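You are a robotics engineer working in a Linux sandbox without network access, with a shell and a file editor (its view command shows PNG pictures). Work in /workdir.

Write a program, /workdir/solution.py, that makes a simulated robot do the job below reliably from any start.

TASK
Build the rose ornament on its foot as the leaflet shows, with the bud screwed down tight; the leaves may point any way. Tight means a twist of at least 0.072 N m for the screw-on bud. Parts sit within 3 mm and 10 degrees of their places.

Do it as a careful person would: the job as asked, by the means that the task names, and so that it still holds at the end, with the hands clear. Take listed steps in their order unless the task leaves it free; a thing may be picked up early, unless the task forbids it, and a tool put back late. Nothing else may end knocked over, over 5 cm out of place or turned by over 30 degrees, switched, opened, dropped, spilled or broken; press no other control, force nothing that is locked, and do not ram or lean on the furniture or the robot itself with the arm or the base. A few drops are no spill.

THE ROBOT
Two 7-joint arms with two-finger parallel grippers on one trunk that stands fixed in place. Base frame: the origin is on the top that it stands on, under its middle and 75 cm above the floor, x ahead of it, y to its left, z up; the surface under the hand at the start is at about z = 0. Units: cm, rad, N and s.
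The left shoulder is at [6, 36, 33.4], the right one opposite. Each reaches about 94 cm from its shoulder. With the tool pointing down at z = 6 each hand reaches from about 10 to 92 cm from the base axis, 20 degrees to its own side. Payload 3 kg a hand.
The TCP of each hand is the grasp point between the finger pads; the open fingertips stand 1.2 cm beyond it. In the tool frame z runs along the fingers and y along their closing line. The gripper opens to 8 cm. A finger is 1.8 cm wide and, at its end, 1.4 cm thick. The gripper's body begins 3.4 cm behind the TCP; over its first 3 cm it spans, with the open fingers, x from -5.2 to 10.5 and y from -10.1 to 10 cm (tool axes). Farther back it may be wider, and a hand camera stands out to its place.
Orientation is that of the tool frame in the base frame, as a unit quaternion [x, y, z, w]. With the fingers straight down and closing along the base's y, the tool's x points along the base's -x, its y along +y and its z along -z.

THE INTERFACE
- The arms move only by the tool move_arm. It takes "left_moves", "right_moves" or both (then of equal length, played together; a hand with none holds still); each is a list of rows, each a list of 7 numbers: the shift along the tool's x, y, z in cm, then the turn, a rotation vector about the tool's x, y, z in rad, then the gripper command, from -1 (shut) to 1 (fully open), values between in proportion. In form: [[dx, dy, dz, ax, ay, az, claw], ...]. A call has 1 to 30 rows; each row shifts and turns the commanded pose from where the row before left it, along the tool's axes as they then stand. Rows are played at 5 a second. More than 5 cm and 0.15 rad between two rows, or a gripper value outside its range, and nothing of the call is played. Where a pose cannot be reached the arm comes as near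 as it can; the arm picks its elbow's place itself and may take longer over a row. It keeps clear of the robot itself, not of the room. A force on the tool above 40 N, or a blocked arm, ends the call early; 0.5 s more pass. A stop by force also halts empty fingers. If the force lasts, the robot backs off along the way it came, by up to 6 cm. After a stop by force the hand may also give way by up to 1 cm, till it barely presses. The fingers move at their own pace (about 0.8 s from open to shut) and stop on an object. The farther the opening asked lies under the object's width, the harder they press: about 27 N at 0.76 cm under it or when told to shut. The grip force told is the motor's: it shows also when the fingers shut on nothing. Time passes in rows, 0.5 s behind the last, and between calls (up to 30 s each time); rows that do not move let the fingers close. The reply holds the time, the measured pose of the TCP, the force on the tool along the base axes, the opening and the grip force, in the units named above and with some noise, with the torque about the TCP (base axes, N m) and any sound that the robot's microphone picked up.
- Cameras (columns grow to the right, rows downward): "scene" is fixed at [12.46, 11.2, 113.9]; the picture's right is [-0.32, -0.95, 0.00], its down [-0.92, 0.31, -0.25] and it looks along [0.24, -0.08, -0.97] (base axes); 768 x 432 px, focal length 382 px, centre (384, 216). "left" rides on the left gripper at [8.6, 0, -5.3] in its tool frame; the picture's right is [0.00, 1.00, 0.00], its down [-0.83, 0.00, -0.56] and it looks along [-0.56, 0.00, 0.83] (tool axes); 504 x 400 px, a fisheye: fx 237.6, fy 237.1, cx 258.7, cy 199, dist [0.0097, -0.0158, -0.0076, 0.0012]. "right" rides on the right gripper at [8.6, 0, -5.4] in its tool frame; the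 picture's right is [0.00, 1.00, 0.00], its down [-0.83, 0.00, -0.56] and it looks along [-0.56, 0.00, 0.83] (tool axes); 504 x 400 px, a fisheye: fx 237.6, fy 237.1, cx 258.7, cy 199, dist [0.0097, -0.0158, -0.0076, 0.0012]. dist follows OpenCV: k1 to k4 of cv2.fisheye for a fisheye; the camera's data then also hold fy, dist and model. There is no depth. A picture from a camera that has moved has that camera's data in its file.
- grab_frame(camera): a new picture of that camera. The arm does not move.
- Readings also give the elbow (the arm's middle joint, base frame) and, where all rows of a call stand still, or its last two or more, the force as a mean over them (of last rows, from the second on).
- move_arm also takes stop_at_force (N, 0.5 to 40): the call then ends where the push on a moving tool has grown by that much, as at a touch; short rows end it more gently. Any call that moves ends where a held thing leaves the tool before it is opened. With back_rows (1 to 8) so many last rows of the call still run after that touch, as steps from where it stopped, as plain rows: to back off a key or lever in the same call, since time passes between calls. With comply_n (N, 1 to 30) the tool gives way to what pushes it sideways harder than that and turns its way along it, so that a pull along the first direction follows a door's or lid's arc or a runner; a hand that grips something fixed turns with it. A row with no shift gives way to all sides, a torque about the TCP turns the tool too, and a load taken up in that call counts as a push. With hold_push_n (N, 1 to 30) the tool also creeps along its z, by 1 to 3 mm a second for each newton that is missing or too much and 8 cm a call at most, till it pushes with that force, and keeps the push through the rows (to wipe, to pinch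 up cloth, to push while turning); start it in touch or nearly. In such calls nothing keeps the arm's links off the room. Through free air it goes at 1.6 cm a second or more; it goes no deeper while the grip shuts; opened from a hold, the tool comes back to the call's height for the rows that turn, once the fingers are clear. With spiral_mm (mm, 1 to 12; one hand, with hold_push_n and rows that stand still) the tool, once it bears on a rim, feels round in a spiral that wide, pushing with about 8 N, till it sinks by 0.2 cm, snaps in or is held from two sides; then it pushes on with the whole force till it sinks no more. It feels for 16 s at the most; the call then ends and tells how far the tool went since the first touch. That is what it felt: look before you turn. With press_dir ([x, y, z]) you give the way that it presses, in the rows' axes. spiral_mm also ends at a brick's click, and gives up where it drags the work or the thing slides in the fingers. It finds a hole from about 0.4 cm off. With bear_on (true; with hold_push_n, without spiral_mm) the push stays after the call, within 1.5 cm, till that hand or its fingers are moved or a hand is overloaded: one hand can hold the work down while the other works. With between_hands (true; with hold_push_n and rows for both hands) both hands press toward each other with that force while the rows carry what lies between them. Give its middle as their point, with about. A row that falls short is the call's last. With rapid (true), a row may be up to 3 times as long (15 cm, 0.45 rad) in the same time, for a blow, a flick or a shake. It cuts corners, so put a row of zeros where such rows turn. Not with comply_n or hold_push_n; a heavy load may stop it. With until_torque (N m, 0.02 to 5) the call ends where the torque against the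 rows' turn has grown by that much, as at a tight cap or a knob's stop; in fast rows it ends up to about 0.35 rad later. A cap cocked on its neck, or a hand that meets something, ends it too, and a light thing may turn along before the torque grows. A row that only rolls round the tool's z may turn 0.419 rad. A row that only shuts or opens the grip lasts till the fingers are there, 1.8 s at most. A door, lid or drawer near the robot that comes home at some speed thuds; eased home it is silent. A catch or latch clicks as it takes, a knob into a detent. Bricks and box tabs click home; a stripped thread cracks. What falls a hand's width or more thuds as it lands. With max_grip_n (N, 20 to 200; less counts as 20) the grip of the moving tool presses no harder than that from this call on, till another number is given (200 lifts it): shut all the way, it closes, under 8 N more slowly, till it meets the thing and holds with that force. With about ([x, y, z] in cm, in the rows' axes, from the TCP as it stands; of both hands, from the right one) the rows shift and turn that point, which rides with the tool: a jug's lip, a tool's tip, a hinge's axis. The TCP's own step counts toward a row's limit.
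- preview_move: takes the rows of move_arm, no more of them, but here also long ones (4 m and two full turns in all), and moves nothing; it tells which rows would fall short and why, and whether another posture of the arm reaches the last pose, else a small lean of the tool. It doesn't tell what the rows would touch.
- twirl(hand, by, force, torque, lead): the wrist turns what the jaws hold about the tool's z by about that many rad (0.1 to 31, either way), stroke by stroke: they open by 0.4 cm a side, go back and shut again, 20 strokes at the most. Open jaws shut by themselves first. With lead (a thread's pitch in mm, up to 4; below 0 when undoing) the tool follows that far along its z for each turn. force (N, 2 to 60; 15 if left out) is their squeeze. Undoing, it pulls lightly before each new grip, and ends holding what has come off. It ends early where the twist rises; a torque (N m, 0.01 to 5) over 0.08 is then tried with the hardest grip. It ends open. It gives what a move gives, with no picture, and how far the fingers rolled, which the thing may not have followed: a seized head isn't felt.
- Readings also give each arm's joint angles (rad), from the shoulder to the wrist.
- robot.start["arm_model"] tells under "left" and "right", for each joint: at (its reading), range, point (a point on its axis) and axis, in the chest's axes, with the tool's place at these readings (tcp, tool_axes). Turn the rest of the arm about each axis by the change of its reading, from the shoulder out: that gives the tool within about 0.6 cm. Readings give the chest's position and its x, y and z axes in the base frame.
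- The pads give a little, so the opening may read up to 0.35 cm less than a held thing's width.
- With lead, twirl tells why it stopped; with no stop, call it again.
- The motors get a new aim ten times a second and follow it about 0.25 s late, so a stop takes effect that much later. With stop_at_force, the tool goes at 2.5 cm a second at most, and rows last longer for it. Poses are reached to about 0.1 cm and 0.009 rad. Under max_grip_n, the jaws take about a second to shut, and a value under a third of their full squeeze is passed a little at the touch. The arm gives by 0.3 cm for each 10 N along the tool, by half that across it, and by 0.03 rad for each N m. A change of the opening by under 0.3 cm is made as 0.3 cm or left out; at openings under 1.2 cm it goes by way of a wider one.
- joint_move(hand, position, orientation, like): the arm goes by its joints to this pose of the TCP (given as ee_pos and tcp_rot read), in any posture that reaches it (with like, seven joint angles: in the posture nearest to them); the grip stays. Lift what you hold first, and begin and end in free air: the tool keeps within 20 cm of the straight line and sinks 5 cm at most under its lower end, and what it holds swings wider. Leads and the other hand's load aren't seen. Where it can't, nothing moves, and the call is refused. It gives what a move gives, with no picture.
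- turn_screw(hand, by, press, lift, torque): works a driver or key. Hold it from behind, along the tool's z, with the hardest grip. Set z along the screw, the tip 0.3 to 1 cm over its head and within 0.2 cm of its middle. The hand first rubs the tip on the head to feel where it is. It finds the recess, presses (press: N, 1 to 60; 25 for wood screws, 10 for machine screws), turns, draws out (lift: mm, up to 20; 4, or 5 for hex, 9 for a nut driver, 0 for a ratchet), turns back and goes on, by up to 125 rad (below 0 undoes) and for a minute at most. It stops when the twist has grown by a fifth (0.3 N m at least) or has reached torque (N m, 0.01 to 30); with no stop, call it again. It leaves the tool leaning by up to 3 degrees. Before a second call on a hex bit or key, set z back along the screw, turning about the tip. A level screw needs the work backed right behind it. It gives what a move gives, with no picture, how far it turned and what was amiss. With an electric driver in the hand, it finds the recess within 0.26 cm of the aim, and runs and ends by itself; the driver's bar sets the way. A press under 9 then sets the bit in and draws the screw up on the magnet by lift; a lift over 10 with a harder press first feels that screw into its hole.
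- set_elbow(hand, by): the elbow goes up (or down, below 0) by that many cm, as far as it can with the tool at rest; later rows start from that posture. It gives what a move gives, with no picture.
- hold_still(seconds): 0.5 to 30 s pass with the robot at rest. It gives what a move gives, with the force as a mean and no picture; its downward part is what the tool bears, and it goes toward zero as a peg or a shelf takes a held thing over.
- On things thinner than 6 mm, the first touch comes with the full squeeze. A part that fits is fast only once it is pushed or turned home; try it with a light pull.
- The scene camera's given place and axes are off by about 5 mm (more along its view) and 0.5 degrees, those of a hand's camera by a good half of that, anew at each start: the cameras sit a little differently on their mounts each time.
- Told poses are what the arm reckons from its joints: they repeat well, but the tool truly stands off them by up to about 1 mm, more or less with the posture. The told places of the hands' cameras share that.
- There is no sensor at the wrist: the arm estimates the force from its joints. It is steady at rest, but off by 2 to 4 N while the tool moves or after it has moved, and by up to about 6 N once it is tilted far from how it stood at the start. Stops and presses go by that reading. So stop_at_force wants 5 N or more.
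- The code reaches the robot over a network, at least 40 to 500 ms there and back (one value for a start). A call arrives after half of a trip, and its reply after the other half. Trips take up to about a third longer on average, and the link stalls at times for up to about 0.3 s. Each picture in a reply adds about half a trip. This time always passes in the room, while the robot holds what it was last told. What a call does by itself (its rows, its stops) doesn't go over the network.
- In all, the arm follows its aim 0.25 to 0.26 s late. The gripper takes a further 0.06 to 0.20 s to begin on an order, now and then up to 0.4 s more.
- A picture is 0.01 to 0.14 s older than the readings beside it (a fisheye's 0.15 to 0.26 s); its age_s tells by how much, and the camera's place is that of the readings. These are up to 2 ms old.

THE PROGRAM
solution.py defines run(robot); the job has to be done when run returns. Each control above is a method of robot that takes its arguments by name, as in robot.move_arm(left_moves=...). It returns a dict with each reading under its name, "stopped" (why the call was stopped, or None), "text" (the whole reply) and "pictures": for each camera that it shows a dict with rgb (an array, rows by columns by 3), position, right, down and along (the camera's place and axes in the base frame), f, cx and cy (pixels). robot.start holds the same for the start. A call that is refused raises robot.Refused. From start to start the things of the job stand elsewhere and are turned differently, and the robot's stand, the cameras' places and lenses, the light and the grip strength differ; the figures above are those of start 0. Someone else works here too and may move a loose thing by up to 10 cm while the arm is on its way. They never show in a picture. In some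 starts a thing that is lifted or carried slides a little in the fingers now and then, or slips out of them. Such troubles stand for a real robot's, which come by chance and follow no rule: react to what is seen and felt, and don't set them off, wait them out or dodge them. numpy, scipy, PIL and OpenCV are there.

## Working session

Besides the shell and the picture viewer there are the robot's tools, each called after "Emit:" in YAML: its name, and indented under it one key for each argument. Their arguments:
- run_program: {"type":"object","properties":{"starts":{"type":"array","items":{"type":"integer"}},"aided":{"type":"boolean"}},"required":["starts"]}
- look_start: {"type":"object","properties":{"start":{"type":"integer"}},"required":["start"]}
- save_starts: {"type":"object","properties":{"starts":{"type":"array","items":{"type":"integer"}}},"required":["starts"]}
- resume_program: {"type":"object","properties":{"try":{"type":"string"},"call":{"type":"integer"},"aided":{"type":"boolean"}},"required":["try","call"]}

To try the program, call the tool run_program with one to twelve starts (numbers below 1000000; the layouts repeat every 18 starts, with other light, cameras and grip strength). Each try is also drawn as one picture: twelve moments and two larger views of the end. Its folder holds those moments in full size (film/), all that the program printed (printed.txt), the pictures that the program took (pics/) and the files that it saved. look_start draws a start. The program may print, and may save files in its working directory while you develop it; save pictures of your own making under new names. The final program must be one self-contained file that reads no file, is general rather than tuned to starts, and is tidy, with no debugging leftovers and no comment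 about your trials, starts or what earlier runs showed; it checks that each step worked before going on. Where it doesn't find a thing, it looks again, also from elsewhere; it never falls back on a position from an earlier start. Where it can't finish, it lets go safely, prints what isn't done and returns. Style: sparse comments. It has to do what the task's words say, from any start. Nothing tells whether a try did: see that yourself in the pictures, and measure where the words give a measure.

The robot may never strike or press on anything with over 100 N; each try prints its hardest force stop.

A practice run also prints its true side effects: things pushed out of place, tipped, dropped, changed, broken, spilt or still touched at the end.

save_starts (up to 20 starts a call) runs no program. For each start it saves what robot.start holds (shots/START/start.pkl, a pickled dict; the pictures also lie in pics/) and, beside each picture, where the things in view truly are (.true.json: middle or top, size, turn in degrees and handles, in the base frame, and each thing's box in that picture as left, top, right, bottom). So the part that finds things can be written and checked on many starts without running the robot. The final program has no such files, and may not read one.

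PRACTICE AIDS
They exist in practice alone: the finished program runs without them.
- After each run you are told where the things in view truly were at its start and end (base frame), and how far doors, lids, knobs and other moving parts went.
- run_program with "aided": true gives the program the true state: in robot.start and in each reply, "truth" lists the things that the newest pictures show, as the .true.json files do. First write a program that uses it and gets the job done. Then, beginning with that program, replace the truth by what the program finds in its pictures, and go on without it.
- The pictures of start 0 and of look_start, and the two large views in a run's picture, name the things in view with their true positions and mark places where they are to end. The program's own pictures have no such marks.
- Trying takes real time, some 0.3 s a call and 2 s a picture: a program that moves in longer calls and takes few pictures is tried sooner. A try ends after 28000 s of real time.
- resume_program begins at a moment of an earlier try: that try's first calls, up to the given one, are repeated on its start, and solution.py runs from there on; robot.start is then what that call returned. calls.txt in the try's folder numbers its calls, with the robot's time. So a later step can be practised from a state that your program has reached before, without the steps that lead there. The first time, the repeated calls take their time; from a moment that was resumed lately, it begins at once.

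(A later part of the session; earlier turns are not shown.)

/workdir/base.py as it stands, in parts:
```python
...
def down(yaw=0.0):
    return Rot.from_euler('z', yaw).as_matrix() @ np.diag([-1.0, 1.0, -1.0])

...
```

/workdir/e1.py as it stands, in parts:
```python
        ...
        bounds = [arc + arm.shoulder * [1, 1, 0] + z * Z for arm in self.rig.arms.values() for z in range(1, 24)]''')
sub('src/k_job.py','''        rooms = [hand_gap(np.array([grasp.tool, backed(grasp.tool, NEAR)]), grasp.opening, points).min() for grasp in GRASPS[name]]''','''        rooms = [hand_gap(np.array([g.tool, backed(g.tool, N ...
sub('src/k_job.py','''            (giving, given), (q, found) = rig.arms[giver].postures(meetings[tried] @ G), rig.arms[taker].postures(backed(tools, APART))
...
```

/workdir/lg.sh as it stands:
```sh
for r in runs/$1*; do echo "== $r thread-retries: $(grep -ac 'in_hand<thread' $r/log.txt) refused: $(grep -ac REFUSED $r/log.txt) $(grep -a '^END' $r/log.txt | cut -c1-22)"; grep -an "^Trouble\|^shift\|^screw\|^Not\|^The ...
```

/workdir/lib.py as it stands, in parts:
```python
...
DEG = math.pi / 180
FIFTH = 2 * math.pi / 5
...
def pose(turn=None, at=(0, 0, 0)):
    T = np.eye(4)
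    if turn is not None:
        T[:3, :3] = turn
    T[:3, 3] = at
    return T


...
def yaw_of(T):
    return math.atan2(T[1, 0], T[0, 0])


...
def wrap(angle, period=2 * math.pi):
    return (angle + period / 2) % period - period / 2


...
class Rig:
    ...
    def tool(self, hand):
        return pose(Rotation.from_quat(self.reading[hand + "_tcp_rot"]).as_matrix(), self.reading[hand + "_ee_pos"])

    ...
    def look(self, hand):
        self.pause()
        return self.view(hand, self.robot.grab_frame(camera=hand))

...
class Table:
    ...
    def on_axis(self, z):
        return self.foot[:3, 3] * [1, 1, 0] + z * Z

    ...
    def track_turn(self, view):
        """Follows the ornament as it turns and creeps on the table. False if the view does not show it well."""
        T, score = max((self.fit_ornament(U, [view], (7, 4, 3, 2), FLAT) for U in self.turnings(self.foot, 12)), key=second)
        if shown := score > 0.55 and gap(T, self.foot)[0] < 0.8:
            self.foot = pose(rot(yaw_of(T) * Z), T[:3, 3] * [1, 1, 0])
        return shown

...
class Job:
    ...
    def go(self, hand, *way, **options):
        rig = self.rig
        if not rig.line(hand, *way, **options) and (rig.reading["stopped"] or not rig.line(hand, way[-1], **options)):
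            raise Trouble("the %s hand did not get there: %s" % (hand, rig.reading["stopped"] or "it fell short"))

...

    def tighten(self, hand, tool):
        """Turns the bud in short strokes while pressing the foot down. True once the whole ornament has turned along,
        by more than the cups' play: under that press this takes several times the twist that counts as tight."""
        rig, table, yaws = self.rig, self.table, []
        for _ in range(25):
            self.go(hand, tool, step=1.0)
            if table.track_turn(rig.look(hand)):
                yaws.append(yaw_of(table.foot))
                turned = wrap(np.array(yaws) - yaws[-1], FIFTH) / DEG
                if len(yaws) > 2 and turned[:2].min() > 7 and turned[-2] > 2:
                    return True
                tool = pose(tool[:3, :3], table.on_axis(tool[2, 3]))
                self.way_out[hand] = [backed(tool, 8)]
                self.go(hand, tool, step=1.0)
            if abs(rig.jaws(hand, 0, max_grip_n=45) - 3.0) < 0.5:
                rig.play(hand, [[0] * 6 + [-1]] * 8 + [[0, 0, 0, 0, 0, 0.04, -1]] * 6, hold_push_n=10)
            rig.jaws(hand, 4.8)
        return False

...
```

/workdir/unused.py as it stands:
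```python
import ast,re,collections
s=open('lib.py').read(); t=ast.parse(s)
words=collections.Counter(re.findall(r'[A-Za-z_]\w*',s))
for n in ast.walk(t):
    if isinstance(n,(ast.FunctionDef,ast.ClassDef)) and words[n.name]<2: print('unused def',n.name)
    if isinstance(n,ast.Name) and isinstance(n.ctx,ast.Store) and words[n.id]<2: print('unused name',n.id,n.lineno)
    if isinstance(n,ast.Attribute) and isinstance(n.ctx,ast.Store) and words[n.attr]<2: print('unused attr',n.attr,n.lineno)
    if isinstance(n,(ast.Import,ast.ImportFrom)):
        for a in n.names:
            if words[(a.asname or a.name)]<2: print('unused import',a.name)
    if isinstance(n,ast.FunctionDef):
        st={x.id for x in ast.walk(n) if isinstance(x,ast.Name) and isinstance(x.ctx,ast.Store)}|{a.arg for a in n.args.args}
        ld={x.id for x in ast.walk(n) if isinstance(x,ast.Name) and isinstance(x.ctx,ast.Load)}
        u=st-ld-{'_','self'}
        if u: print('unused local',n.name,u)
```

Emit:
resume_program:
  try: "055_start234"
  call: 531
  aided: true

```text
start 234: the program ran to its end; ended at 1380 s after 83 calls; force stops 0; side effects: none; picture: runs/056_start234/film.png
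truly, at the start (base frame, cm): ornament foot middle [21.7, -1.9, 8.7], turned 71.0 degrees; long stem sleeve middle [20.1, 24.6, 2.9], turned -90.0 degrees; leaf collar middle [35.8, -14.5, 1.9], turned 7.0 degrees; short stem sleeve middle [31.0, -22.7, 2.2], turned -177.0 degrees; sepal star middle [22.1, 13.6, 1.7], turned -12.0 degrees; large petal cup middle [35.8, 38.7, 3.2], turned -127.0 degrees; medium petal cup middle [35.7, -36.6, 3.1], turned -112.0 degrees; small petal cup middle [33.4, 17.1, 2.9], turned -123.0 degrees; screw-on bud middle [21.5, -15.2, 2.5], turned 1.0 degrees; glue nozzle middle [48.0, -34.5, 16.9], turned to 120.0 degrees (shut 0.0, open 120.0); glue bottle collar middle [48.0, -34.5, 15.0], turned -128.0 degrees; bird house ornament middle [50.9, -60.7, 13.8], turned -144.0 degrees; oval sign middle [50.0, -59.5, 9.1], turned -144.0 degrees; orange middle [67.4, -59.1, 16.4], turned -90.0 degrees; orange middle [64.6, -52.6, 10.6], turned -41.0 degrees; glue bottle middle [48.0, -34.5, 7.8], turned -128.0 degrees
truly, at the end (base frame, cm): ornament foot middle [13.3, -4.3, 8.7], turned 56.0 degrees; leaf collar middle [13.4, -4.3, 7.8], turned 25.0 degrees; short stem sleeve middle [13.4, -4.3, 9.8], turned 157.0 degrees; sepal star middle [13.2, -4.7, 11.9], turned -18.0 degrees; large petal cup middle [13.2, -4.2, 15.0], turned 54.0 degrees; medium petal cup middle [13.5, -4.2, 16.1], turned 126.0 degrees; small petal cup middle [13.3, -4.4, 17.1], turned 125.0 degrees; screw-on bud middle [13.3, -4.3, 19.4], turned -61.0 degrees; parts board middle [26.8, -27.7, 0.5], turned -93.0 degrees; narrow three-petal cone middle [42.9, 1.4, 2.7], its own corners [[40.3, 4.3, 0.2], [41.7, -2.4, 0.2], [45.4, -1.4, 0.2], [46.0, 4.1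, 0.1]], 67% lying open; wide three-petal cone middle [43.2, 9.6, 1.8], its own corners [[39.7, 13.0, 1.6], [40.5, 5.7, 0.9], [42.3, 5.7, 3.0], [45.8, 10.2, 0.3]], 49% lying open; parts board middle [26.1, 28.6, 0.5], turned -90.0 degrees; wide two-petal cone middle [49.6, -3.6, 1.1], its own corners [[46.6, -2.8, 2.3], [48.6, -6.3, 0.1], [49.7, -7.0, 1.5], [51.4, -2.1, 0.4]], 47% lying open
truly, parts that move: glue nozzle turns from 0 (shut) to 120 (open) degrees: 120 at the start, 120 to 120 on the way, 120 at the end; thirty second key slides from 0 (shut) to 2 (open) mm: -0 at the start, -0 to -0 on the way, -0 at the end; sixty second key slides from 0 (shut) to 2 (open) mm: -0 at the start, -0 to -0 on the way, -0 at the end
```

```bash
cd /workdir && cat runs/056_start234/log.txt | cut -c1-400
```

```text
clock: 1249.5
left_ee_pos: [41.91, 35.99, 76.35]
left_tcp_rot: [-0.456, 0.832, -0.153, 0.276]
left_wrist_force: [1.5, 2.1, -0.1]
left_mean force: [1.55, 2.08, -0.12]
left_moment: [-0.36, -0.02, 0.11]
left_grip_width: 5.04
left_gripper_force: 0.0
left_joint angles: [-0.016, -0.7, 0.007, 1.801, 0.012, 1.398, 0.995]
left_elbow: [-8.09, 35.7, 62.9]
right_ee_pos: [12.93, -5.03, 20.73]
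right_tcp_rot: [0.968, -0.25, 0.006, -0.008]
right_wrist_force: [0.6, 0.7, 1.2]
right_mean force: [0.65, 0.66, 1.17]
right_moment: [0.01, 0.11, 0.03]
right_grip_width: 4.72
right_gripper_force: 0.1
right_joint angles: [1.253, -0.531, 0.122, 2.953, 0.077, 0.702, -1.335]
right_elbow: [2.31, -44.21, 64.81]
chest position: [0.01, -0.02, 33.41]
chest axes: [[1.0, 0.0, 0.0], [0.0, 1.0, 0.0], [0.0, 0.0, 1.0]]
fingers rolled: 7.714
strokes: 11
0 w 3.04 grip 28.1 z 21.39 [-0.5, -3.6, 9.3] M [-0.05, -0.09, -0.1] hand 14 bud 13 foot -0 (349.0, 73.0, [12.9, -5.0, 8.7]) [] 
1 w 3.04 grip 28.1 z 21.08 [-0.1, -2.2, 9.0] M [0.03, -0.03, -0.04] hand 14 bud 14 foot -0 (335.0, 73.0, [12.9, -4.9, 8.7]) [] 
2 w 3.04 grip 28.2 z 21.12 [-0.7, -3.2, 9.1] M [-0.01, -0.01, -0.07] hand 14 bud 14 foot -0 (321.0, 73.0, [13.0, -4.9, 8.7]) [] 
3 w 3.04 grip 27.8 z 21.05 [0.7, -3.9, 9.4] M [0.05, 0.07, -0.04] hand 14 bud 14 foot -0 (307.0, 73.0, [13.0, -4.9, 8.7]) [] 
4 w 3.01 grip 28.3 z 21.07 [0.6, -3.8, 10.1] M [-0.09, -0.06, -0.01] hand 14 bud 13 foot -0 (294.0, 73.0, [13.0, -4.9, 8.7]) [] 
5 w 3.04 grip 28.0 z 21.05 [0.5, -3.4, 9.4] M [-0.07, 0.0, -0.02] hand 14 bud 14 foot -0 (280.0, 73.0, [13.0, -4.9, 8.7]) [] 
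6 w 3.01 grip 28.1 z 21.05 [0.4, -4.1, 8.4] M [-0.17, 0.13, 0.0] hand 14 bud 14 foot -0 (266.0, 73.0, [12.9, -4.9, 8.7]) [] 
7 w 3.04 grip 28.4 z 21.07 [-1.0, 0.9, 6.7] M [-0.05, 0.08, -0.12] hand 14 bud 11 foot 2 (255.0, 71.0, [12.9, -4.8, 8.7]) [] 
8 w 2.97 grip 27.6 z 21.05 [1.4, 1.4, 8.7] M [-0.09, 0.45, 0.05] hand 13 bud 9 foot 3 (246.0, 68.0, [13.0, -4.7, 8.7]) [] 
9 w 3.04 grip 28.0 z 20.94 [3.0, 0.2, 8.4] M [0.02, 0.29, 0.03] hand 14 bud 1 foot 1 (245.0, 67.0, [13.0, -4.7, 8.7]) [] 
10 w 3.04 grip 27.9 z 20.99 [-1.2, -1.9, 11.8] M [-0.03, 0.37, 0.03] hand 14 bud -1 foot 2 (246.0, 65.0, [13.0, -4.7, 8.7]) [] 
11 w 3.04 grip 26.3 z 20.96 [-1.2, 0.0, 8.1] M [-0.2, 0.25, 0.05] hand 14 bud 1 foot 1 (245.0, 64.0, [13.1, -4.6, 8.7]) [] 
12 w 3.04 grip 27.6 z 20.96 [-0.2, 0.1, 9.4] M [0.06, 0.23, 0.02] hand 14 bud 1 foot 3 (244.0, 61.0, [13.2, -4.6, 8.7]) [] 
13 w 3.04 grip 27.9 z 20.87 [-1.2, -1.6, 15.3] M [-0.13, 0.27, 0.05] hand 14 bud -0 foot 1 (244.0, 60.0, [13.2, -4.5, 8.7]) [] 
14 w 3.04 grip 28.1 z 20.52 [-2.5, 1.1, 17.2] M [-0.05, 0.39, 0.04] hand 14 bud -0 foot 2 (244.0, 58.0, [13.2, -4.4, 8.7]) [] 
15 w 3.04 grip 28.4 z 20.5 [-3.5, 1.5, 14.0] M [-0.14, 0.37, 0.16] hand 13 bud 1 foot 2 (243.0, 56.0, [13.3, -4.3, 8.7]) [] 
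```

Emit:
resume_program:
  try: "055_start244"
  call: 519
  aided: true

```text
start 244: the program ran to its end; ended at 1309 s after 83 calls; force stops 0; side effects: none; picture: runs/057_start244/film.png
truly, at the start (base frame, cm): ornament foot middle [25.5, -4.0, 8.7], turned 10.0 degrees; long stem sleeve middle [37.0, 37.3, 2.9], turned -107.0 degrees; leaf collar middle [19.9, -14.6, 1.9], turned 7.0 degrees; short stem sleeve middle [32.9, -14.1, 2.2], turned 95.0 degrees; sepal star middle [19.0, 22.8, 1.7], turned 160.0 degrees; large petal cup middle [25.2, 37.3, 3.2], turned -84.0 degrees; medium petal cup middle [34.0, -31.9, 3.1], turned -142.0 degrees; small petal cup middle [31.3, 12.3, 2.4], turned 72.0 degrees; screw-on bud middle [23.9, -42.4, 2.5], turned 13.0 degrees; glue nozzle middle [48.0, -34.5, 16.9], turned to 120.0 degrees (shut 0.0, open 120.0); glue bottle collar middle [48.0, -34.5, 15.0], turned -128.0 degrees; thirty second key middle [20.7, -55.9, 9.9], slid to -0.0 (shut 0.0, open 0.2); sixty second key middle [20.7, -58.9, 9.9], slid to -0.0 (shut 0.0, open 0.2); leaflet middle [66.6, 18.0, 13.3], turned -90.0 degrees; nail lamp middle [24.9, -56.4, 5.0], turned -90.0 degrees; wide two-petal cone middle [49.6, -3.6, 1.1], its own corners [[46.6, -2.8, 2.3], [48.6, -6.3, 0.1], [49.7, -7.0, 1.5], [51.4, -2.1, 0.4]], 47% lying open
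truly, at the end (base frame, cm): ornament foot middle [25.1, -3.3, 8.7], turned -10.0 degrees; long stem sleeve middle [25.1, -3.3, 4.8], turned -124.0 degrees; leaf collar middle [25.1, -3.2, 7.8], turned -27.0 degrees; short stem sleeve middle [25.1, -3.3, 9.8], turned 64.0 degrees; sepal star middle [24.9, -2.9, 11.9], turned -155.0 degrees; large petal cup middle [25.2, -3.4, 15.0], turned -156.0 degrees; medium petal cup middle [25.2, -3.3, 16.1], turned 61.0 degrees; small petal cup middle [25.0, -3.3, 17.1], turned 60.0 degrees; screw-on bud middle [25.1, -3.3, 19.4], turned 17.0 degrees; narrow three-petal cone middle [42.9, 1.4, 2.7], its own corners [[40.3, 4.3, 0.2], [41.7, -2.4, 0.2], [45.4, -1.4, 0.2], [46.0, 4.1, 0.1]], 67% lying open; wide three-petal cone middle [43.2, 9.7, 1.8], its own corners [[39.7, 13.0, 1.6], [40.5, 5.7, 0.9], [42.3, 5.7, 3.0], [45.8, 10.3, 0.3]], 49% lying open; wide two-petal cone middle [49.6, -3.6, 1.1], its own corners [[46.6, -2.8, 2.3], [48.6, -6.3, 0.1], [49.7, -7.0, 1.5], [51.4, -2.1, 0.4]], 47% lying open; parts board middle [26.2, -28.5, 0.5], turned -90.0 degrees; one-petal cone middle [54.1, -10.0, 0.6], its own corners [[52.4, -8.9, 1.3], [52.3, -11.1, 1.1], [55.7, -10.3, 0.2], [55.7, -9.9, 0.2]], 84% lying open; paper bud middle [52.0, -16.9, 0.4], its own corners [[50.4, -15.8, 0.5], [50.2, -17.2, 0.5], [53.5, -17.5, 0.2], [53.6, -17.1, 0.2]], 100% lying open; narrow two-petal cone middle [57.2, -6.8, 0.7], its own corners [[54.7, -7.4, 1.5], [54.6, -7.5, 0.9], [57.1, -9.5, 1.1], [58.5, -5.5, 0.4]], 100% lying open
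truly, parts that move: glue nozzle turns from 0 (shut) to 120 (open) degrees: 120 at the start, 120 to 120 on the way, 120 at the end; thirty second key slides from 0 (shut) to 2 (open) mm: -0 at the start, -0 to -0 on the way, -0 at the end; sixty second key slides from 0 (shut) to 2 (open) mm: -0 at the start, -0 to -0 on the way, -0 at the end
```

```bash
cd /workdir && tail -n 18 runs/057_start244/log.txt | cut -c1-300; grep -n -i -E "tight|turn" runs/055_start234/log.txt | tail -30 | cut -c1-250
```

```text
fingers rolled: 9.931
strokes: 5
0 w 3.04 grip 34.9 z 21.34 [-1.2, -3.4, 9.4] M [0.0, -0.05, -0.01] hand 13 bud 14 foot -0 (129.0, 10.0, [25.5, -4.0, 8.7]) [] 
1 w 3.04 grip 34.9 z 21.03 [1.8, -3.5, 11.7] M [0.06, -0.06, -0.07] hand 14 bud 13 foot -0 (116.0, 10.0, [25.5, -4.0, 8.7]) [] 
2 w 3.02 grip 35.5 z 21.03 [2.8, -2.2, 8.1] M [-0.03, 0.03, 0.02] hand 14 bud 14 foot -0 (102.0, 10.0, [25.5, -4.0, 8.7]) [] 
3 w 3.04 grip 34.8 z 21.02 [2.7, -5.0, 12.6] M [-0.03, 0.06, 0.02] hand 14 bud 14 foot -0 (88.0, 10.0, [25.5, -3.9, 8.7]) [] 
4 w 2.98 grip 34.4 z 20.96 [5.6, 0.4, 10.6] M [-0.03, 0.0, -0.03] hand 14 bud 13 foot -0 (75.0, 10.0, [25.5, -4.0, 8.7]) [] 
5 w 3.04 grip 34.8 z 21.01 [3.5, 1.3, 6.3] M [-0.09, 0.04, 0.05] hand 14 bud 13 foot 1 (62.0, 9.0, [25.5, -4.0, 8.7]) [] 
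6 w 2.98 grip 35.4 z 20.99 [-0.6, -3.2, 9.8] M [0.02, 0.11, -0.06] hand 13 bud 11 foot 2 (51.0, 7.0, [25.3, -4.1, 8.7]) [] 
7 w 3.04 grip 34.8 z 21.09 [0.6, 0.1, 10.1] M [-0.04, 0.34, -0.09] hand 13 bud 10 foot 2 (41.0, 5.0, [25.3, -4.0, 8.7]) [] 
8 w 3.02 grip 34.8 z 20.94 [1.0, 1.1, 6.9] M [-0.12, 0.28, -0.1] hand 14 bud 10 foot 3 (31.0, 2.0, [25.3, -3.9, 8.7]) [] 
9 w 3.02 grip 35.0 z 21.01 [0.6, -1.8, 8.1] M [-0.1, 0.17, -0.03] hand 14 bud 2 foot 2 (29.0, 0.0, [25.2, -3.9, 8.7]) [] 
10 w 3.04 grip 35.0 z 21.02 [-0.9, -0.8, 7.3] M [-0.06, 0.11, -0.07] hand 14 bud 1 foot 2 (28.0, -2.0, [25.2, -3.7, 8.7]) [] 
11 w 3.04 grip 35.0 z 21.0 [-1.5, -1.4, 9.4] M [-0.12, 0.03, -0.16] hand 14 bud -1 foot 3 (29.0, -5.0, [25.2, -3.6, 8.7]) [] 
12 w 3.04 grip 34.9 z 20.99 [-1.3, -2.2, 8.9] M [-0.1, 0.13, -0.12] hand 14 bud 1 foot 2 (28.0, -7.0, [25.1, -3.5, 8.7]) [] 
13 w 3.04 grip 35.0 z 20.93 [-1.3, -1.0, 16.7] M [-0.1, 0.3, 0.12] hand 13 bud -0 foot 1 (28.0, -8.0, [25.1, -3.4, 8.7]) [] 
14 w 3.06 grip 34.4 z 20.54 [-3.6, -2.8, 17.5] M [-0.2, 0.25, -0.09] hand 13 bud -0 foot 2 (28.0, -10.0, [25.1, -3.3, 8.7]) [] 
15 w 3.04 grip 34.6 z 20.64 [-3.6, -1.8, 16.7] M [-0.07, 0.23, -0.14] hand 14 bud 1 foot -0 (27.0, -10.0, [25.1, -3.3, 8.7]) [] 
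210:  call 538 move_arm play<jaws<tighten<screw [13.05 -4.95 21.31] F[-0.9, -1.2, 1.0] M[0.06, 0.0, -0.03] w3.04  []
212:  call 545 move_arm play<jaws<tighten<screw [13.12 -4.99 21.39] F[-0.6, -0.9, 0.8] M[0.1, 0.11, -0.16] w2.97  []
214:  call 552 move_arm play<jaws<tighten<screw [13.02 -4.88 21.32] F[-0.4, -0.8, 0.3] M[0.15, 0.21, -0.1] w3.04  []
216:  call 559 move_arm play<jaws<tighten<screw [13.05 -4.9  21.43] F[-1.3, -1.6, 0.8] M[0.16, 0.01, -0.13] w2.97  []
218:  call 566 move_arm play<jaws<tighten<screw [13.09 -4.93 21.35] F[-0.4, -1.4, 1.0] M[0.14, 0.08, -0.13] w3.04  []
220:  call 573 move_arm play<jaws<tighten<screw [13.01 -4.93 21.33] F[-0.8, -0.8, 0.9] M[0.07, 0.22, -0.16] w3.01  []
222:  call 580 move_arm play<jaws<tighten<screw [13.   -4.8  21.31] F[-1.1, -1.7, 1.2] M[0.31, 0.08, -0.11] w3.04  []
238:The rose is built and its bud is tight.
```

```bash
cd /workdir && cp -r src src_055 && python3 - <<'E'
p='src/k_job.py'
s=open(p).read()
old=s[s.index('    def tighten(self, hand, tool):'):s.index('                tool = pose(tool[:3, :3], table.on_axis(tool[2, 3]))')]
new='''    def tighten(self, hand, tool):
        """Turns the bud in short strokes while pressing the foot down. True once the whole ornament has turned along in
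        several strokes, by more than the cups' play: under that press this takes far more twist than counts as tight."""
        rig, table, yaws = self.rig, self.table, []
        for _ in range(30):
            self.go(hand, tool, step=1.0)
            if table.track_turn(rig.look(hand)):
                yaws.append(yaw_of(table.foot))
                turns = np.sort(wrap(-np.diff(yaws), FIFTH)) / DEG
                if turns.sum() > 10 and turns[:-1].sum() > 5:
                    return True
'''
s=s.replace(old,new)
open(p,'w').write(s)
E
./mk.sh; python3 unused.py; cat x_dev.py; cat tt.py; wc lib.py
```

```text
# ---- development harness (not part of the solution) ----
import sys, time, pickle, traceback
np.set_printoptions(precision=2, suppress=True, linewidth=220)
TRUE = {'ornament foot':'foot','long stem sleeve':'long sleeve','leaf collar':'leaf collar','short stem sleeve':'short sleeve','sepal star':'sepal star','large petal cup':'large cup','medium petal cup':'medium cup','small petal cup':'small cup','screw-on bud':'bud'}
DEV = dict(views=[], truth={}, fits=[], clock=0)
_run = run
def _callers(n=2, skip=2):
    f = sys._getframe(skip); out = []
    while f and len(out) < n:
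        if not f.f_code.co_name.startswith(('<', '_')): out.append(f.f_code.co_name)
        f = f.f_back
    return '<'.join(out)
def _name(shape): return next(n for n, s in SHAPES.items() if s is shape)
def _err(name, T):
    t = DEV['truth'].get(name)
    if t is None: return ''
    sh = SHAPES[name]; c = middle_of(name, T)
    if name == 'foot': c = T[:3, 3] + 8.7 * Z
    c0 = np.array(t['centre'], float)
    if sh.fold == 5:
        R = rot(t['yaw'] * DEG * Z); p = apply(T, sh.points) @ R; c = R @ ((p.min(0) + p.max(0)) / 2) if t['tilt'] < 3 else c
    s = 'err %s tilt %.0f/%s' % (c - c0, math.degrees(angle_between(T[:3, 2], Z)), t['tilt'])
    if sh.fold == 5 or name == 'foot': s += ' dyaw %.0f' % wrap(math.degrees(math.atan2(T[1, 0], T[0, 0])) - t['yaw'] - 18, 72)
    return s
def _wrap_fit(fn, score_first):
    def g(shape, T, views, *a, **k):
        r = fn(shape, T, views, *a, **k)
        U, sc = r[::-1] if score_first else r
        who = _callers(3)
        if not who.startswith('judged') and 'find<' not in who and not who.endswith('find'):
            name = _name(shape)
            ids = [next((i for i, v in enumerate(DEV['views']) if v['view'] is w), -1) for w in views]
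            DEV['fits'].append((who, name, U, ids, sc))
            d = gap(T, U)
            print('   fit#%d %s %s v%s %.2f moved %.2f/%.1f %s' % (len(DEV['fits']) - 1, who.rsplit('<', 1)[0], name, ids, sc, d[0], math.degrees(d[1]), _err(name, U)))
        return r
    return g
fit = _wrap_fit(fit, False); settle = _wrap_fit(settle, True)
class Spy:
    def __init__(s, robot): s._r = robot; s.start = robot.start; s.Refused = robot.Refused; s.n = 0
    def __getattr__(s, k):
        f = getattr(s._r, k)
        def g(**a):
            s.n += 1
            try: r = f(**a)
            except s.Refused as e:
                print('  REFUSED', k, _callers(4), e, a.get('hand'), np.array(a.get('like', 0)), np.array(a.get('position', 0))); raise
            DEV['clock'] = r.get('clock', 0); DEV['calls'] = s.n
            if k == 'grab_frame' or r.get('truth'):
                for t in r.get('truth') or []:
                    if t['name'] in TRUE: DEV['truth'][TRUE[t['name']]] = t
            h = s.h = a.get('hand') or ('left' if 'left_moves' in a else 'right' if 'right_moves' in a else getattr(s, 'h', 'left'))
            extra = [l for l in r['text'].split('\n') if l and not l.startswith(('clock', 'left_', 'right_', 'chest', 'stopped', 'strokes', 'stops so far', 'left joints allow', 'right joints allow')) and k != 'grab_frame' and not (l.startswith('hardest') and l in DEV.setdefault('seen', set()))]
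            DEV.setdefault('seen', set()).update(extra)
            if r.get('stopped') or extra or _callers(1) in ('tighten',) or 'drag' in _callers(4) or 'hand_over' in _callers(6) or (k == 'move_arm' and 'max_grip_n' in a) or 'until_torque' in a:
                print('  call %d %s %s %s F%s M%s w%s %s %s' % (s.n, k, _callers(4), np.array(r.get(h + '_ee_pos', 0)), r.get(h + '_wrist_force'), r.get(h + '_moment'), r.get(h + '_grip_width'), (r.get('stopped') or '')[:110], extra))
            return r
        return g
_look = Rig.look
def look(self, hand):
    v = _look(self, hand); DEV['views'].append(dict(view=v, hand=hand, who=_callers(3), truth=dict(DEV['truth'])))
    for d in DEV['views'][:-16]: d['view'].smooth = d['view']._masks = None
    return v
Rig.look = look
def _trace(cls, name, show=lambda r: ''):
    f = getattr(cls, name)
    def g(self, *a, **k):
        print('%s %s  t=%.0f call %s cpu %.0f' % (name, [x for x in a if isinstance(x, str)], DEV['clock'], DEV.get('calls'), time.process_time()))
        r = f(self, *a, **k)
        if show(r): print('  ->', show(r))
        return r
    g.__name__ = '_' + name; g.__code__ = g.__code__.replace(co_name='_g')
    setattr(cls, name, g)
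_trace(Job, 'add'); _trace(Job, 'shift'); _trace(Job, 'plan_shift', lambda p: p and '%s %s rest %s axis %s' % (p[0].hand, p[0].grasp.kind, p[2][:3, 3], p[2][:3, 2])); _trace(Job, 'screw'); _trace(Job, 'recover'); _trace(Table, 'survey')
_trace(Job, 'thread'); _trace(Job, 'stand'); _trace(Table, 'on_stem'); _trace(Job, 'take_off'); _trace(Job, 'plan_handover', lambda p: 'q %s taker %s %s' % (p[0], p[1].grasp.kind, p[1].posture)); _trace(Job, 'plan_drag', lambda p: '%s by %s lift %s q %s' % (p.hand, p.grasp.kind, p.lift, p.posture))
_take = Job.take
def take(self, name, T, p, **k):
    print('take %s: %s kind %s sweep %.1f/%.2f lift %s q %s' % (name, p.hand, p.grasp.kind, *gap(p.grasp.sweep, np.eye(4)), p.lift, p.posture)); return _take(self, name, T, p, **k)
take.__code__ = take.__code__.replace(co_name='_t'); Job.take = take
_ys = Table.track_turn
def ys(self, view):
    t0 = time.process_time(); n = len(DEV['fits']); out = sys.stdout; sys.stdout = open('/dev/null', 'w'); ok = _ys(self, view); y = yaw_of(self.foot); sys.stdout = out
    sc = sorted((f[4] for f in DEV['fits'][n:]), reverse=True); del DEV['fits'][n:]; tr = DEV['truth']
    if 'bud' in tr and 'foot' in tr: print('  YAW %.1f true foot %s cup %s rel %s scores %s cpu %.1f' % (wrap(math.degrees(y) - 18, 72), wrap(tr['foot']['yaw'], 72), wrap(tr['large cup']['yaw'], 72), (tr['bud']['yaw'] - tr['foot']['yaw']) % 360, np.array(sc[:3]), time.process_time() - t0), ok, 'err', self.foot[:2, 3] - tr['foot']['centre'][:2], 'foot', tr['foot']['centre'])
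    return ok
Table.track_turn = ys
_recover = Job.recover
DEV['states'] = []
def _rec(self):
    DEV['states'].append(pickle.dumps(dict(table={k: v for k, v in self.table.__dict__.items() if k != 'rig'}, reading={k: v for k, v in self.rig.reading.items() if k.startswith(HANDS)}, failed=self.tried, held={h: x and tuple(x) for h, x in self.held.items()}, load=self.rig.load, camera=self.rig.camera, tint=self.rig.table_tint, calls=DEV.get('calls'))))
    if len(DEV['states']) > MAXT + 1: raise RuntimeError('too many troubles')
    return _recover(self)
Job.recover = _rec
MAXT = 7
def run(robot):
    sys.stdout = open('log.txt', 'w', buffering=1)
    try:
        _run(Spy(robot))
    except Exception:
        traceback.print_exc(file=sys.stdout)
    print('END t=%.0f cpu %.0f' % (DEV['clock'], time.process_time()), {n: (t['centre'], t['yaw'], t['tilt'], t['foot_top_z'][0]) for n, t in DEV['truth'].items()})
    V = [dict(d, view={k: x for k, x in d['view'].__dict__.items() if k not in ('smooth', '_masks')}) for d in DEV['views']]
    pickle.dump((V, DEV['fits']), open('dev.pkl', 'wb')); pickle.dump(DEV['states'], open('states.pkl', 'wb'))
import pickle,glob,sys
import lib
for d in sorted(sum((glob.glob('runs/%s*'%a) for a in sys.argv[1:]),[])):
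    V,F=pickle.load(open(d+'/dev.pkl','rb'))
    out=[]; f0=None
    for v in V:
        t=v['truth']
        if 'bud' in t and 'foot' in t and t['bud']['foot_top_z'][0]>16 and t['bud']['foot_top_z'][0]<17.2:
            e=(t['bud']['foot_top_z'][0], (t['bud']['yaw']-t['foot']['yaw'])%360, t['foot']['yaw'])
            if not out or out[-1]!=e: out.append(e)
    t=V[-1]['truth']
    z={n:t[n]['centre'][2] for n in lib.SEAT if n in t}
    want=dict(zip(lib.SEAT,(4.8,7.8,9.8,11.9,14.95,16.1,17.1,19.4)))
    bad={n:z.get(n) for n in want if abs(z.get(n,0)-want[n])>0.11}
    print(d,'turned past 6:', None if len(out)<2 else (out[0][1]-out[-1][1])%360, 'foot turned', None if len(out)<2 else lib.wrap(out[-1][2]-out[0][2],360), 'bad', bad)
  2148  14229 112116 lib.py
```

```bash
cd /workdir && cat lib.py x_dev.py > solution.py
```

```text
(no output)
```

Emit:
run_program:
  starts: [254,256,258,260,261,263]
  aided: true

```text
start 254: the program ran to its end; ended at 1546 s after 633 calls; force stops 0; side effects: none; picture: runs/058_start254/film.png
truly, at the start (base frame, cm): ornament foot middle [21.6, 0.0, 8.7], turned -44.0 degrees; long stem sleeve middle [23.8, 32.7, 2.9], turned 138.0 degrees; leaf collar middle [25.6, -20.4, 1.9], turned 2.0 degrees; short stem sleeve middle [25.1, -29.6, 2.2], turned -90.0 degrees; sepal star middle [19.8, 15.6, 1.7], turned 131.0 degrees; large petal cup middle [35.2, 37.0, 3.2], turned -22.0 degrees; medium petal cup middle [35.4, -37.4, 3.1], turned -163.0 degrees; small petal cup middle [38.3, 20.7, 2.4], turned -105.0 degrees; screw-on bud middle [27.2, -12.5, 2.0], turned 42.0 degrees; glue nozzle middle [48.0, -34.5, 16.9], turned to 120.0 degrees (shut 0.0, open 120.0); glue bottle collar middle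 [48.0, -34.5, 15.0], turned -128.0 degrees; bird house ornament middle [50.9, -60.7, 13.8], turned -144.0 degrees; orange middle [64.7, -52.6, 10.6], turned -41.0 degrees; orange middle [67.4, -59.1, 16.4], turned -90.0 degrees; leaflet middle [66.8, 18.0, 13.3], turned -90.0 degrees; narrow two-petal cone middle [57.2, -6.8, 0.7], its own corners [[54.7, -7.4, 1.5], [54.6, -7.5, 0.9], [57.1, -9.5, 1.1], [58.5, -5.5, 0.4]], 100% lying open
truly, at the end (base frame, cm): ornament foot middle [21.5, 0.6, 8.7], turned -52.0 degrees; long stem sleeve middle [21.5, 0.7, 4.8], turned 136.0 degrees; leaf collar middle [21.5, 0.6, 7.8], turned 125.0 degrees; short stem sleeve middle [21.5, 0.6, 9.8], turned -128.0 degrees; sepal star middle [21.6, 1.0, 11.9], turned 163.0 degrees; large petal cup middle [21.4, 0.4, 15.0], turned 163.0 degrees; medium petal cup middle [21.5, 0.5, 16.1], turned 18.0 degrees; small petal cup middle [21.4, 0.5, 17.1], turned 91.0 degrees; screw-on bud middle [21.5, 0.6, 19.4], turned -11.0 degrees
truly, parts that move: glue nozzle turns from 0 (shut) to 120 (open) degrees: 120 at the start, 120 to 120 on the way, 120 at the end; thirty second key slides from 0 (shut) to 2 (open) mm: -0 at the start, -0 to -0 on the way, -0 at the end; sixty second key slides from 0 (shut) to 2 (open) mm: -0 at the start, -0 to -0 on the way, -0 at the end

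start 256: the program ran to its end; ended at 1437 s after 647 calls; force stops 0; side effects: none; picture: runs/058_start256/film.png
truly, at the start (base frame, cm): ornament foot middle [29.3, 1.2, 8.7], turned -164.0 degrees; long stem sleeve middle [24.0, 40.9, 2.9], turned 23.0 degrees; leaf collar middle [21.9, -16.0, 1.9], turned 110.0 degrees; short stem sleeve middle [39.1, -23.8, 1.1], turned 81.0 degrees; sepal star middle [22.4, 19.2, 1.7], turned -85.0 degrees; large petal cup middle [34.8, 38.4, 3.2], turned -154.0 degrees; medium petal cup middle [31.2, -31.8, 3.1], turned -162.0 degrees; small petal cup middle [35.5, 19.4, 2.9], turned 116.0 degrees; screw-on bud middle [34.1, -14.3, 2.5], turned 114.0 degrees; glue nozzle middle [48.0, -34.5, 16.9], turned to 120.0 degrees (shut 0.0, open 120.0); glue bottle collar middle [48.0, -34.5, 15.0], turned -128.0 degrees; glue bottle middle [48.0, -34.5, 7.8], turned -128.0 degrees; leaflet middle [66.8, 18.0, 13.3], turned -90.0 degrees; orange middle [64.6, -52.6, 10.6], turned -41.0 degrees; bird house ornament middle [50.9, -60.7, 13.8], turned -144.0 degrees; orange middle [67.4, -59.1, 16.4], turned -90.0 degrees
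truly, at the end (base frame, cm): ornament foot middle [29.9, 0.9, 8.7], turned -177.0 degrees; long stem sleeve middle [29.8, 0.9, 4.8], turned 104.0 degrees; leaf collar middle [29.9, 0.9, 7.8], turned -137.0 degrees; short stem sleeve middle [29.9, 0.9, 9.8], turned -3.0 degrees; sepal star middle [29.7, 0.6, 11.9], turned -35.0 degrees; large petal cup middle [30.0, 1.1, 15.0], turned -35.0 degrees; medium petal cup middle [30.0, 1.0, 16.1], turned 108.0 degrees; small petal cup middle [29.9, 0.9, 17.1], turned 108.0 degrees; screw-on bud middle [29.9, 0.9, 19.4], turned -72.0 degrees
truly, parts that move: glue nozzle turns from 0 (shut) to 120 (open) degrees: 120 at the start, 120 to 120 on the way, 120 at the end; thirty second key slides from 0 (shut) to 2 (open) mm: -0 at the start, -0 to -0 on the way, -0 at the end; sixty second key slides from 0 (shut) to 2 (open) mm: -0 at the start, -0 to -0 on the way, -0 at the end

start 258: the program ran to its end; ended at 1090 s after 480 calls; force stops 0; side effects: none; picture: runs/058_start258/film.png
truly, at the start (base frame, cm): ornament foot middle [22.9, -4.5, 8.7], turned 70.0 degrees; long stem sleeve middle [23.5, 25.3, 2.9], turned 69.0 degrees; leaf collar middle [20.9, -27.9, 1.9], turned 111.0 degrees; short stem sleeve middle [36.0, -16.9, 2.2], turned -137.0 degrees; sepal star middle [18.8, 15.1, 1.7], turned -42.0 degrees; large petal cup middle [22.5, 42.0, 3.2], turned -46.0 degrees; medium petal cup middle [38.7, -36.5, 2.6], turned -21.0 degrees; small petal cup middle [30.0, 13.4, 2.9], turned 70.0 degrees; screw-on bud middle [30.8, -25.7, 2.5], turned 106.0 degrees; glue nozzle middle [48.0, -34.5, 16.9], turned to 120.0 degrees (shut 0.0, open 120.0); glue bottle collar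 middle [48.0, -34.5, 15.0], turned -128.0 degrees; bird house ornament middle [50.9, -60.7, 13.8], turned -144.0 degrees; oval sign middle [50.0, -59.5, 9.1], turned -144.0 degrees; glue bottle middle [48.0, -34.5, 7.8], turned -128.0 degrees; wide two-petal cone middle [49.6, -3.6, 1.1], its own corners [[46.6, -2.8, 2.3], [48.6, -6.3, 0.1], [49.7, -7.0, 1.5], [51.4, -2.1, 0.4]], 47% lying open; narrow three-petal cone middle [42.9, 1.4, 2.7], its own corners [[40.3, 4.3, 0.2], [41.7, -2.4, 0.2], [45.4, -1.4, 0.2], [46.0, 4.1, 0.1]], 67% lying open
truly, at the end (base frame, cm): ornament foot middle [23.2, -4.8, 8.7], turned 56.0 degrees; long stem sleeve middle [23.2, -4.9, 4.8], turned 29.0 degrees; leaf collar middle [23.2, -4.8, 7.8], turned 80.0 degrees; short stem sleeve middle [23.2, -4.8, 9.8], turned -172.0 degrees; sepal star middle [23.1, -4.5, 11.9], turned -162.0 degrees; large petal cup middle [23.0, -4.7, 15.0], turned 53.0 degrees; medium petal cup middle [23.3, -4.9, 16.1], turned 53.0 degrees; small petal cup middle [23.1, -4.9, 17.1], turned 53.0 degrees; screw-on bud middle [23.2, -4.8, 19.4], turned -78.0 degrees
truly, parts that move: glue nozzle turns from 0 (shut) to 120 (open) degrees: 120 at the start, 120 to 120 on the way, 120 at the end; thirty second key slides from 0 (shut) to 2 (open) mm: -0 at the start, -0 to -0 on the way, -0 at the end; sixty second key slides from 0 (shut) to 2 (open) mm: -0 at the start, -0 to -0 on the way, -0 at the end

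start 260: the program ran to its end; ended at 909 s after 426 calls; force stops 0; side effects: none; picture: runs/058_start260/film.png
truly, at the start (base frame, cm): ornament foot middle [30.4, -2.3, 8.7], turned 43.0 degrees; long stem sleeve middle [23.0, 38.0, 2.9], turned 131.0 degrees; leaf collar middle [26.2, -15.4, 1.9], turned 18.0 degrees; short stem sleeve middle [20.0, -25.7, 2.2], turned 38.0 degrees; sepal star middle [20.8, 20.7, 1.7], turned -99.0 degrees; large petal cup middle [34.5, 39.3, 3.2], turned -159.0 degrees; medium petal cup middle [34.7, -36.9, 3.1], turned -138.0 degrees; small petal cup middle [32.6, 14.9, 2.5], turned -2.0 degrees; screw-on bud middle [33.4, -25.1, 2.5], turned -64.0 degrees; glue nozzle middle [48.0, -34.5, 16.9], turned to 120.0 degrees (shut 0.0, open 120.0); glue bottle collar middle [48.0, -34.5, 15.0], turned -128.0 degrees; bird house ornament middle [50.9, -60.7, 13.8], turned -144.0 degrees; leaflet middle [66.8, 18.0, 13.3], turned -90.0 degrees; orange middle [67.4, -59.1, 16.4], turned -90.0 degrees; oval sign middle [50.0, -59.5, 9.1], turned -144.0 degrees; orange middle [64.6, -52.6, 10.6], turned -41.0 degrees
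truly, at the end (base frame, cm): ornament foot middle [31.0, -2.3, 8.7], turned 31.0 degrees; long stem sleeve middle [31.0, -2.3, 4.8], turned -149.0 degrees; leaf collar middle [31.0, -2.3, 7.8], turned 74.0 degrees; large petal cup middle [31.2, -2.1, 15.0], turned -44.0 degrees; medium petal cup middle [30.9, -2.3, 16.1], turned -115.0 degrees; small petal cup middle [31.0, -2.2, 17.1], turned -44.0 degrees; screw-on bud middle [31.0, -2.3, 19.4], turned -151.0 degrees
truly, parts that move: glue nozzle turns from 0 (shut) to 120 (open) degrees: 120 at the start, 120 to 120 on the way, 120 at the end; thirty second key slides from 0 (shut) to 2 (open) mm: -0 at the start, -0 to -0 on the way, -0 at the end; sixty second key slides from 0 (shut) to 2 (open) mm: -0 at the start, -0 to -0 on the way, -0 at the end

start 261: the program ran to its end; ended at 1270 s after 549 calls; force stops 0; side effects: none; picture: runs/058_start261/film.png
truly, at the start (base frame, cm): ornament foot middle [28.2, 2.9, 8.7], turned -162.0 degrees; long stem sleeve middle [19.8, 23.0, 2.9], turned -85.0 degrees; leaf collar middle [22.1, -13.5, 1.9], turned 90.0 degrees; short stem sleeve middle [35.7, -25.5, 2.2], turned -32.0 degrees; sepal star middle [22.0, 16.3, 1.7], turned -75.0 degrees; large petal cup middle [30.2, 37.6, 3.2], turned -68.0 degrees; medium petal cup middle [33.8, -38.7, 3.1], turned -81.0 degrees; small petal cup middle [30.5, 24.6, 2.9], turned 2.0 degrees; screw-on bud middle [23.5, -27.6, 2.5], turned 15.0 degrees; glue nozzle middle [48.0, -34.5, 16.9], turned to 120.0 degrees (shut 0.0, open 120.0); glue bottle collar middle [48.0, -34.5, 15.0], turned -128.0 degrees; bird house ornament middle [50.9, -60.7, 13.8], turned -144.0 degrees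; glue bottle middle [48.0, -34.5, 7.8], turned -128.0 degrees; oval sign middle [50.0, -59.5, 9.1], turned -144.0 degrees; leaflet middle [66.4, 17.1, 13.3], turned -90.0 degrees; nail lamp middle [24.9, -56.4, 5.0], turned -90.0 degrees
truly, at the end (base frame, cm): ornament foot middle [28.6, 2.6, 8.7], turned -173.0 degrees; long stem sleeve middle [28.5, 2.5, 4.8], turned -119.0 degrees; leaf collar middle [28.6, 2.5, 7.8], turned -33.0 degrees; short stem sleeve middle [28.5, 2.6, 9.8], turned -48.0 degrees; sepal star middle [28.2, 2.7, 11.9], turned -103.0 degrees; large petal cup middle [28.8, 2.5, 15.0], turned -104.0 degrees; medium petal cup middle [28.6, 2.4, 16.1], turned -33.0 degrees; small petal cup middle [28.5, 2.5, 17.1], turned 40.0 degrees; screw-on bud middle [28.6, 2.6, 19.4], turned -175.0 degrees
truly, parts that move: glue nozzle turns from 0 (shut) to 120 (open) degrees: 120 at the start, 120 to 120 on the way, 120 at the end; thirty second key slides from 0 (shut) to 2 (open) mm: -0 at the start, -0 to -0 on the way, -0 at the end; sixty second key slides from 0 (shut) to 2 (open) mm: -0 at the start, -0 to -0 on the way, -0 at the end

start 263: the program ran to its end; ended at 998 s after 480 calls; force stops 0; side effects: none; picture: runs/058_start263/film.png
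truly, at the start (base frame, cm): ornament foot middle [26.9, -3.4, 8.7], turned -119.0 degrees; long stem sleeve middle [28.6, 14.6, 2.9], turned 149.0 degrees; leaf collar middle [23.2, -18.5, 1.9], turned 166.0 degrees; sepal star middle [21.0, 13.0, 1.6], turned -175.0 degrees; large petal cup middle [34.7, 31.3, 3.2], turned 119.0 degrees; medium petal cup middle [38.3, -28.0, 2.7], turned 176.0 degrees; small petal cup middle [34.9, 11.5, 2.4], turned 75.0 degrees; screw-on bud middle [39.5, -17.6, 1.5], turned -14.0 degrees; glue nozzle middle [48.0, -34.5, 16.9], turned to 120.0 degrees (shut 0.0, open 120.0); glue bottle collar middle [48.0, -34.5, 15.0], turned -128.0 degrees; leaflet middle [66.8, 18.0, 13.3], turned -90.0 degrees; glue bottle middle [48.0, -34.5, 7.8], turned -128.0 degrees; orange middle [64.7, -52.6, 10.6], turned -41.0 degrees; bird house ornament middle [50.9, -60.7, 13.8], turned -144.0 degrees; orange middle [67.4, -59.1, 16.4], turned -90.0 degrees; oval sign middle [50.0, -59.5, 9.1], turned -144.0 degrees
truly, at the end (base frame, cm): ornament foot middle [17.9, -6.2, 8.7], turned -135.0 degrees; long stem sleeve middle [17.9, -6.2, 4.8], turned 165.0 degrees; leaf collar middle [18.0, -6.2, 7.8], turned 155.0 degrees; short stem sleeve middle [17.9, -6.2, 9.8], turned -120.0 degrees; sepal star middle [18.3, -6.2, 11.9], turned 80.0 degrees; large petal cup middle [17.8, -6.3, 15.0], turned 152.0 degrees; medium petal cup middle [18.1, -6.2, 16.1], turned 79.0 degrees; small petal cup middle [17.8, -6.1, 17.1], turned 7.0 degrees; screw-on bud middle [17.9, -6.2, 19.4], turned -17.0 degrees
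truly, parts that move: glue nozzle turns from 0 (shut) to 120 (open) degrees: 120 at the start, 120 to 120 on the way, 120 at the end; thirty second key slides from 0 (shut) to 2 (open) mm: -0 at the start, -0 to -0 on the way, -0 at the end; sixty second key slides from 0 (shut) to 2 (open) mm: -0 at the start, -0 to -0 on the way, -0 at the end
```

```bash
cd /workdir && ./lg.sh 058; python3 tt.py 058; for d in runs/058*; do echo $d; grep YAW $d/log.txt | awk '{print $2"/"$5"/"$9}' | tr '\n' ' '; echo; done
```

```text
== runs/058_start254 thread-retries: 0 refused: 0 END t=1546 cpu 222 {'f
8:shift ['bud']  t=0 call 54 cpu 22
20:Trouble: the long sleeve has been moved
187:shift ['bud']  t=0 call 451 cpu 142
210:screw []  t=0 call 515 cpu 183
253:The rose is built and its bud is tight.
== runs/058_start256 thread-retries: 0 refused: 0 END t=1437 cpu 272 {'f
8:shift ['bud']  t=0 call 54 cpu 22
166:shift ['bud']  t=0 call 385 cpu 109
173:Trouble: the right hand did not get there: stopped in row 4 (right hand): the held thing left the tool; the commanded pose is now the me
233:shift ['bud']  t=0 call 448 cpu 171
240:Trouble: the left hand did not get there: stopped in row 5 (left hand): the held thing left the tool; the commanded pose is now the meas
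302:screw []  t=0 call 532 cpu 233
344:The rose is built and its bud is tight.
== runs/058_start258 thread-retries: 0 refused: 0 END t=1090 cpu 116 {'f
388:screw []  t=0 call 345 cpu 70
531:The rose is built and its bud is tight.
== runs/058_start260 thread-retries: 0 refused: 0 END t=908 cpu 97 {'foo
119:screw []  t=0 call 331 cpu 65
155:The rose is built and its bud is tight.
== runs/058_start261 thread-retries: 0 refused: 0 END t=1270 cpu 170 {'f
141:shift ['bud']  t=0 call 356 cpu 92
167:screw []  t=0 call 432 cpu 129
209:The rose is built and its bud is tight.
== runs/058_start263 thread-retries: 0 refused: 0 END t=998 cpu 121 {'fo
6:Trouble: the foot is not where it was seen
20:  call 122 move_arm play<jaws<let_go<put_on [17.66 -6.01 14.4 ] w3.78  ['heard: thud']
128:screw []  t=0 call 377 cpu 87
165:The rose is built and its bud is tight.
runs/058_start254 turned past 6: 43.0 foot turned -8.0 bad {}
runs/058_start256 turned past 6: 36.0 foot turned -13.0 bad {}
runs/058_start258 turned past 6: 44.0 foot turned -14.0 bad {}
runs/058_start260 turned past 6: 42.0 foot turned -11.0 bad {}
runs/058_start261 turned past 6: 61.0 foot turned -10.0 bad {}
runs/058_start263 turned past 6: 46.0 foot turned -12.0 bad {}
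runs/058_start254
27.8/28.0/162.0 27.9/28.0/149.0 27.9/28.0/135.0 27.7/28.0/121.0 27.2/28.0/108.0 26.3/28.0/94.0 26.2/28.0/80.0 25.0/27.0/67.0 23.1/25.0/56.0 21.8/24.0/45.0 21.0/23.0/42.0 19.4/21.0/42.0 17.8/20.0/41.0 
runs/058_start256
-24.0/-23.0/210.0 -24.1/-23.0/196.0 -24.0/-23.0/183.0 -24.4/-23.0/169.0 -25.0/-23.0/156.0 -25.2/-23.0/142.0 -25.4/-23.0/129.0 -28.2/-26.0/118.0 -29.6/-27.0/107.0 -29.8/-27.0/106.0 -30.4/-28.0/106.0 -32.6/-30.0/106.0 -35.7/-33.0/105.0 
runs/058_start258
-3.4/-2.0/346.0 -3.5/-2.0/332.0 -3.4/-2.0/318.0 -3.8/-2.0/304.0 -4.3/-2.0/290.0 -5.4/-2.0/277.0 -5.5/-2.0/263.0 -5.5/-2.0/250.0 -6.1/-3.0/238.0 -6.7/-3.0/236.0 -7.3/-4.0/233.0 -7.6/-4.0/232.0 -8.3/-5.0/231.0 -9.9/-6.0/229.0 -13.2/-10.0/229.0 -19.7/-16.0/226.0 
runs/058_start260
-30.9/-30.0/288.0 -31.0/-30.0/274.0 -30.8/-30.0/261.0 -31.4/-30.0/247.0 -32.4/-30.0/234.0 -32.4/-30.0/220.0 -32.2/-30.0/206.0 -35.8/-33.0/196.0 34.7/-35.0/185.0 29.1/31.0/178.0 
runs/058_start261
-20.8/-19.0/123.0 -20.6/-19.0/110.0 -20.8/-19.0/96.0 -20.6/-19.0/83.0 -21.5/-19.0/69.0 -22.0/-19.0/55.0 -22.1/-19.0/41.0 -22.4/-20.0/28.0 -22.7/-20.0/17.0 -24.5/-22.0/6.0 -27.5/-24.0/358.0 -29.3/-26.0/358.0 -32.2/-29.0/358.0 
runs/058_start263
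18.7/19.0/234.0 18.7/19.0/220.0 18.8/19.0/206.0 18.4/19.0/193.0 17.7/19.0/179.0 17.5/19.0/166.0 17.4/19.0/152.0 16.3/18.0/140.0 15.4/17.0/128.0 12.4/14.0/118.0 7.5/9.0/118.0 
```

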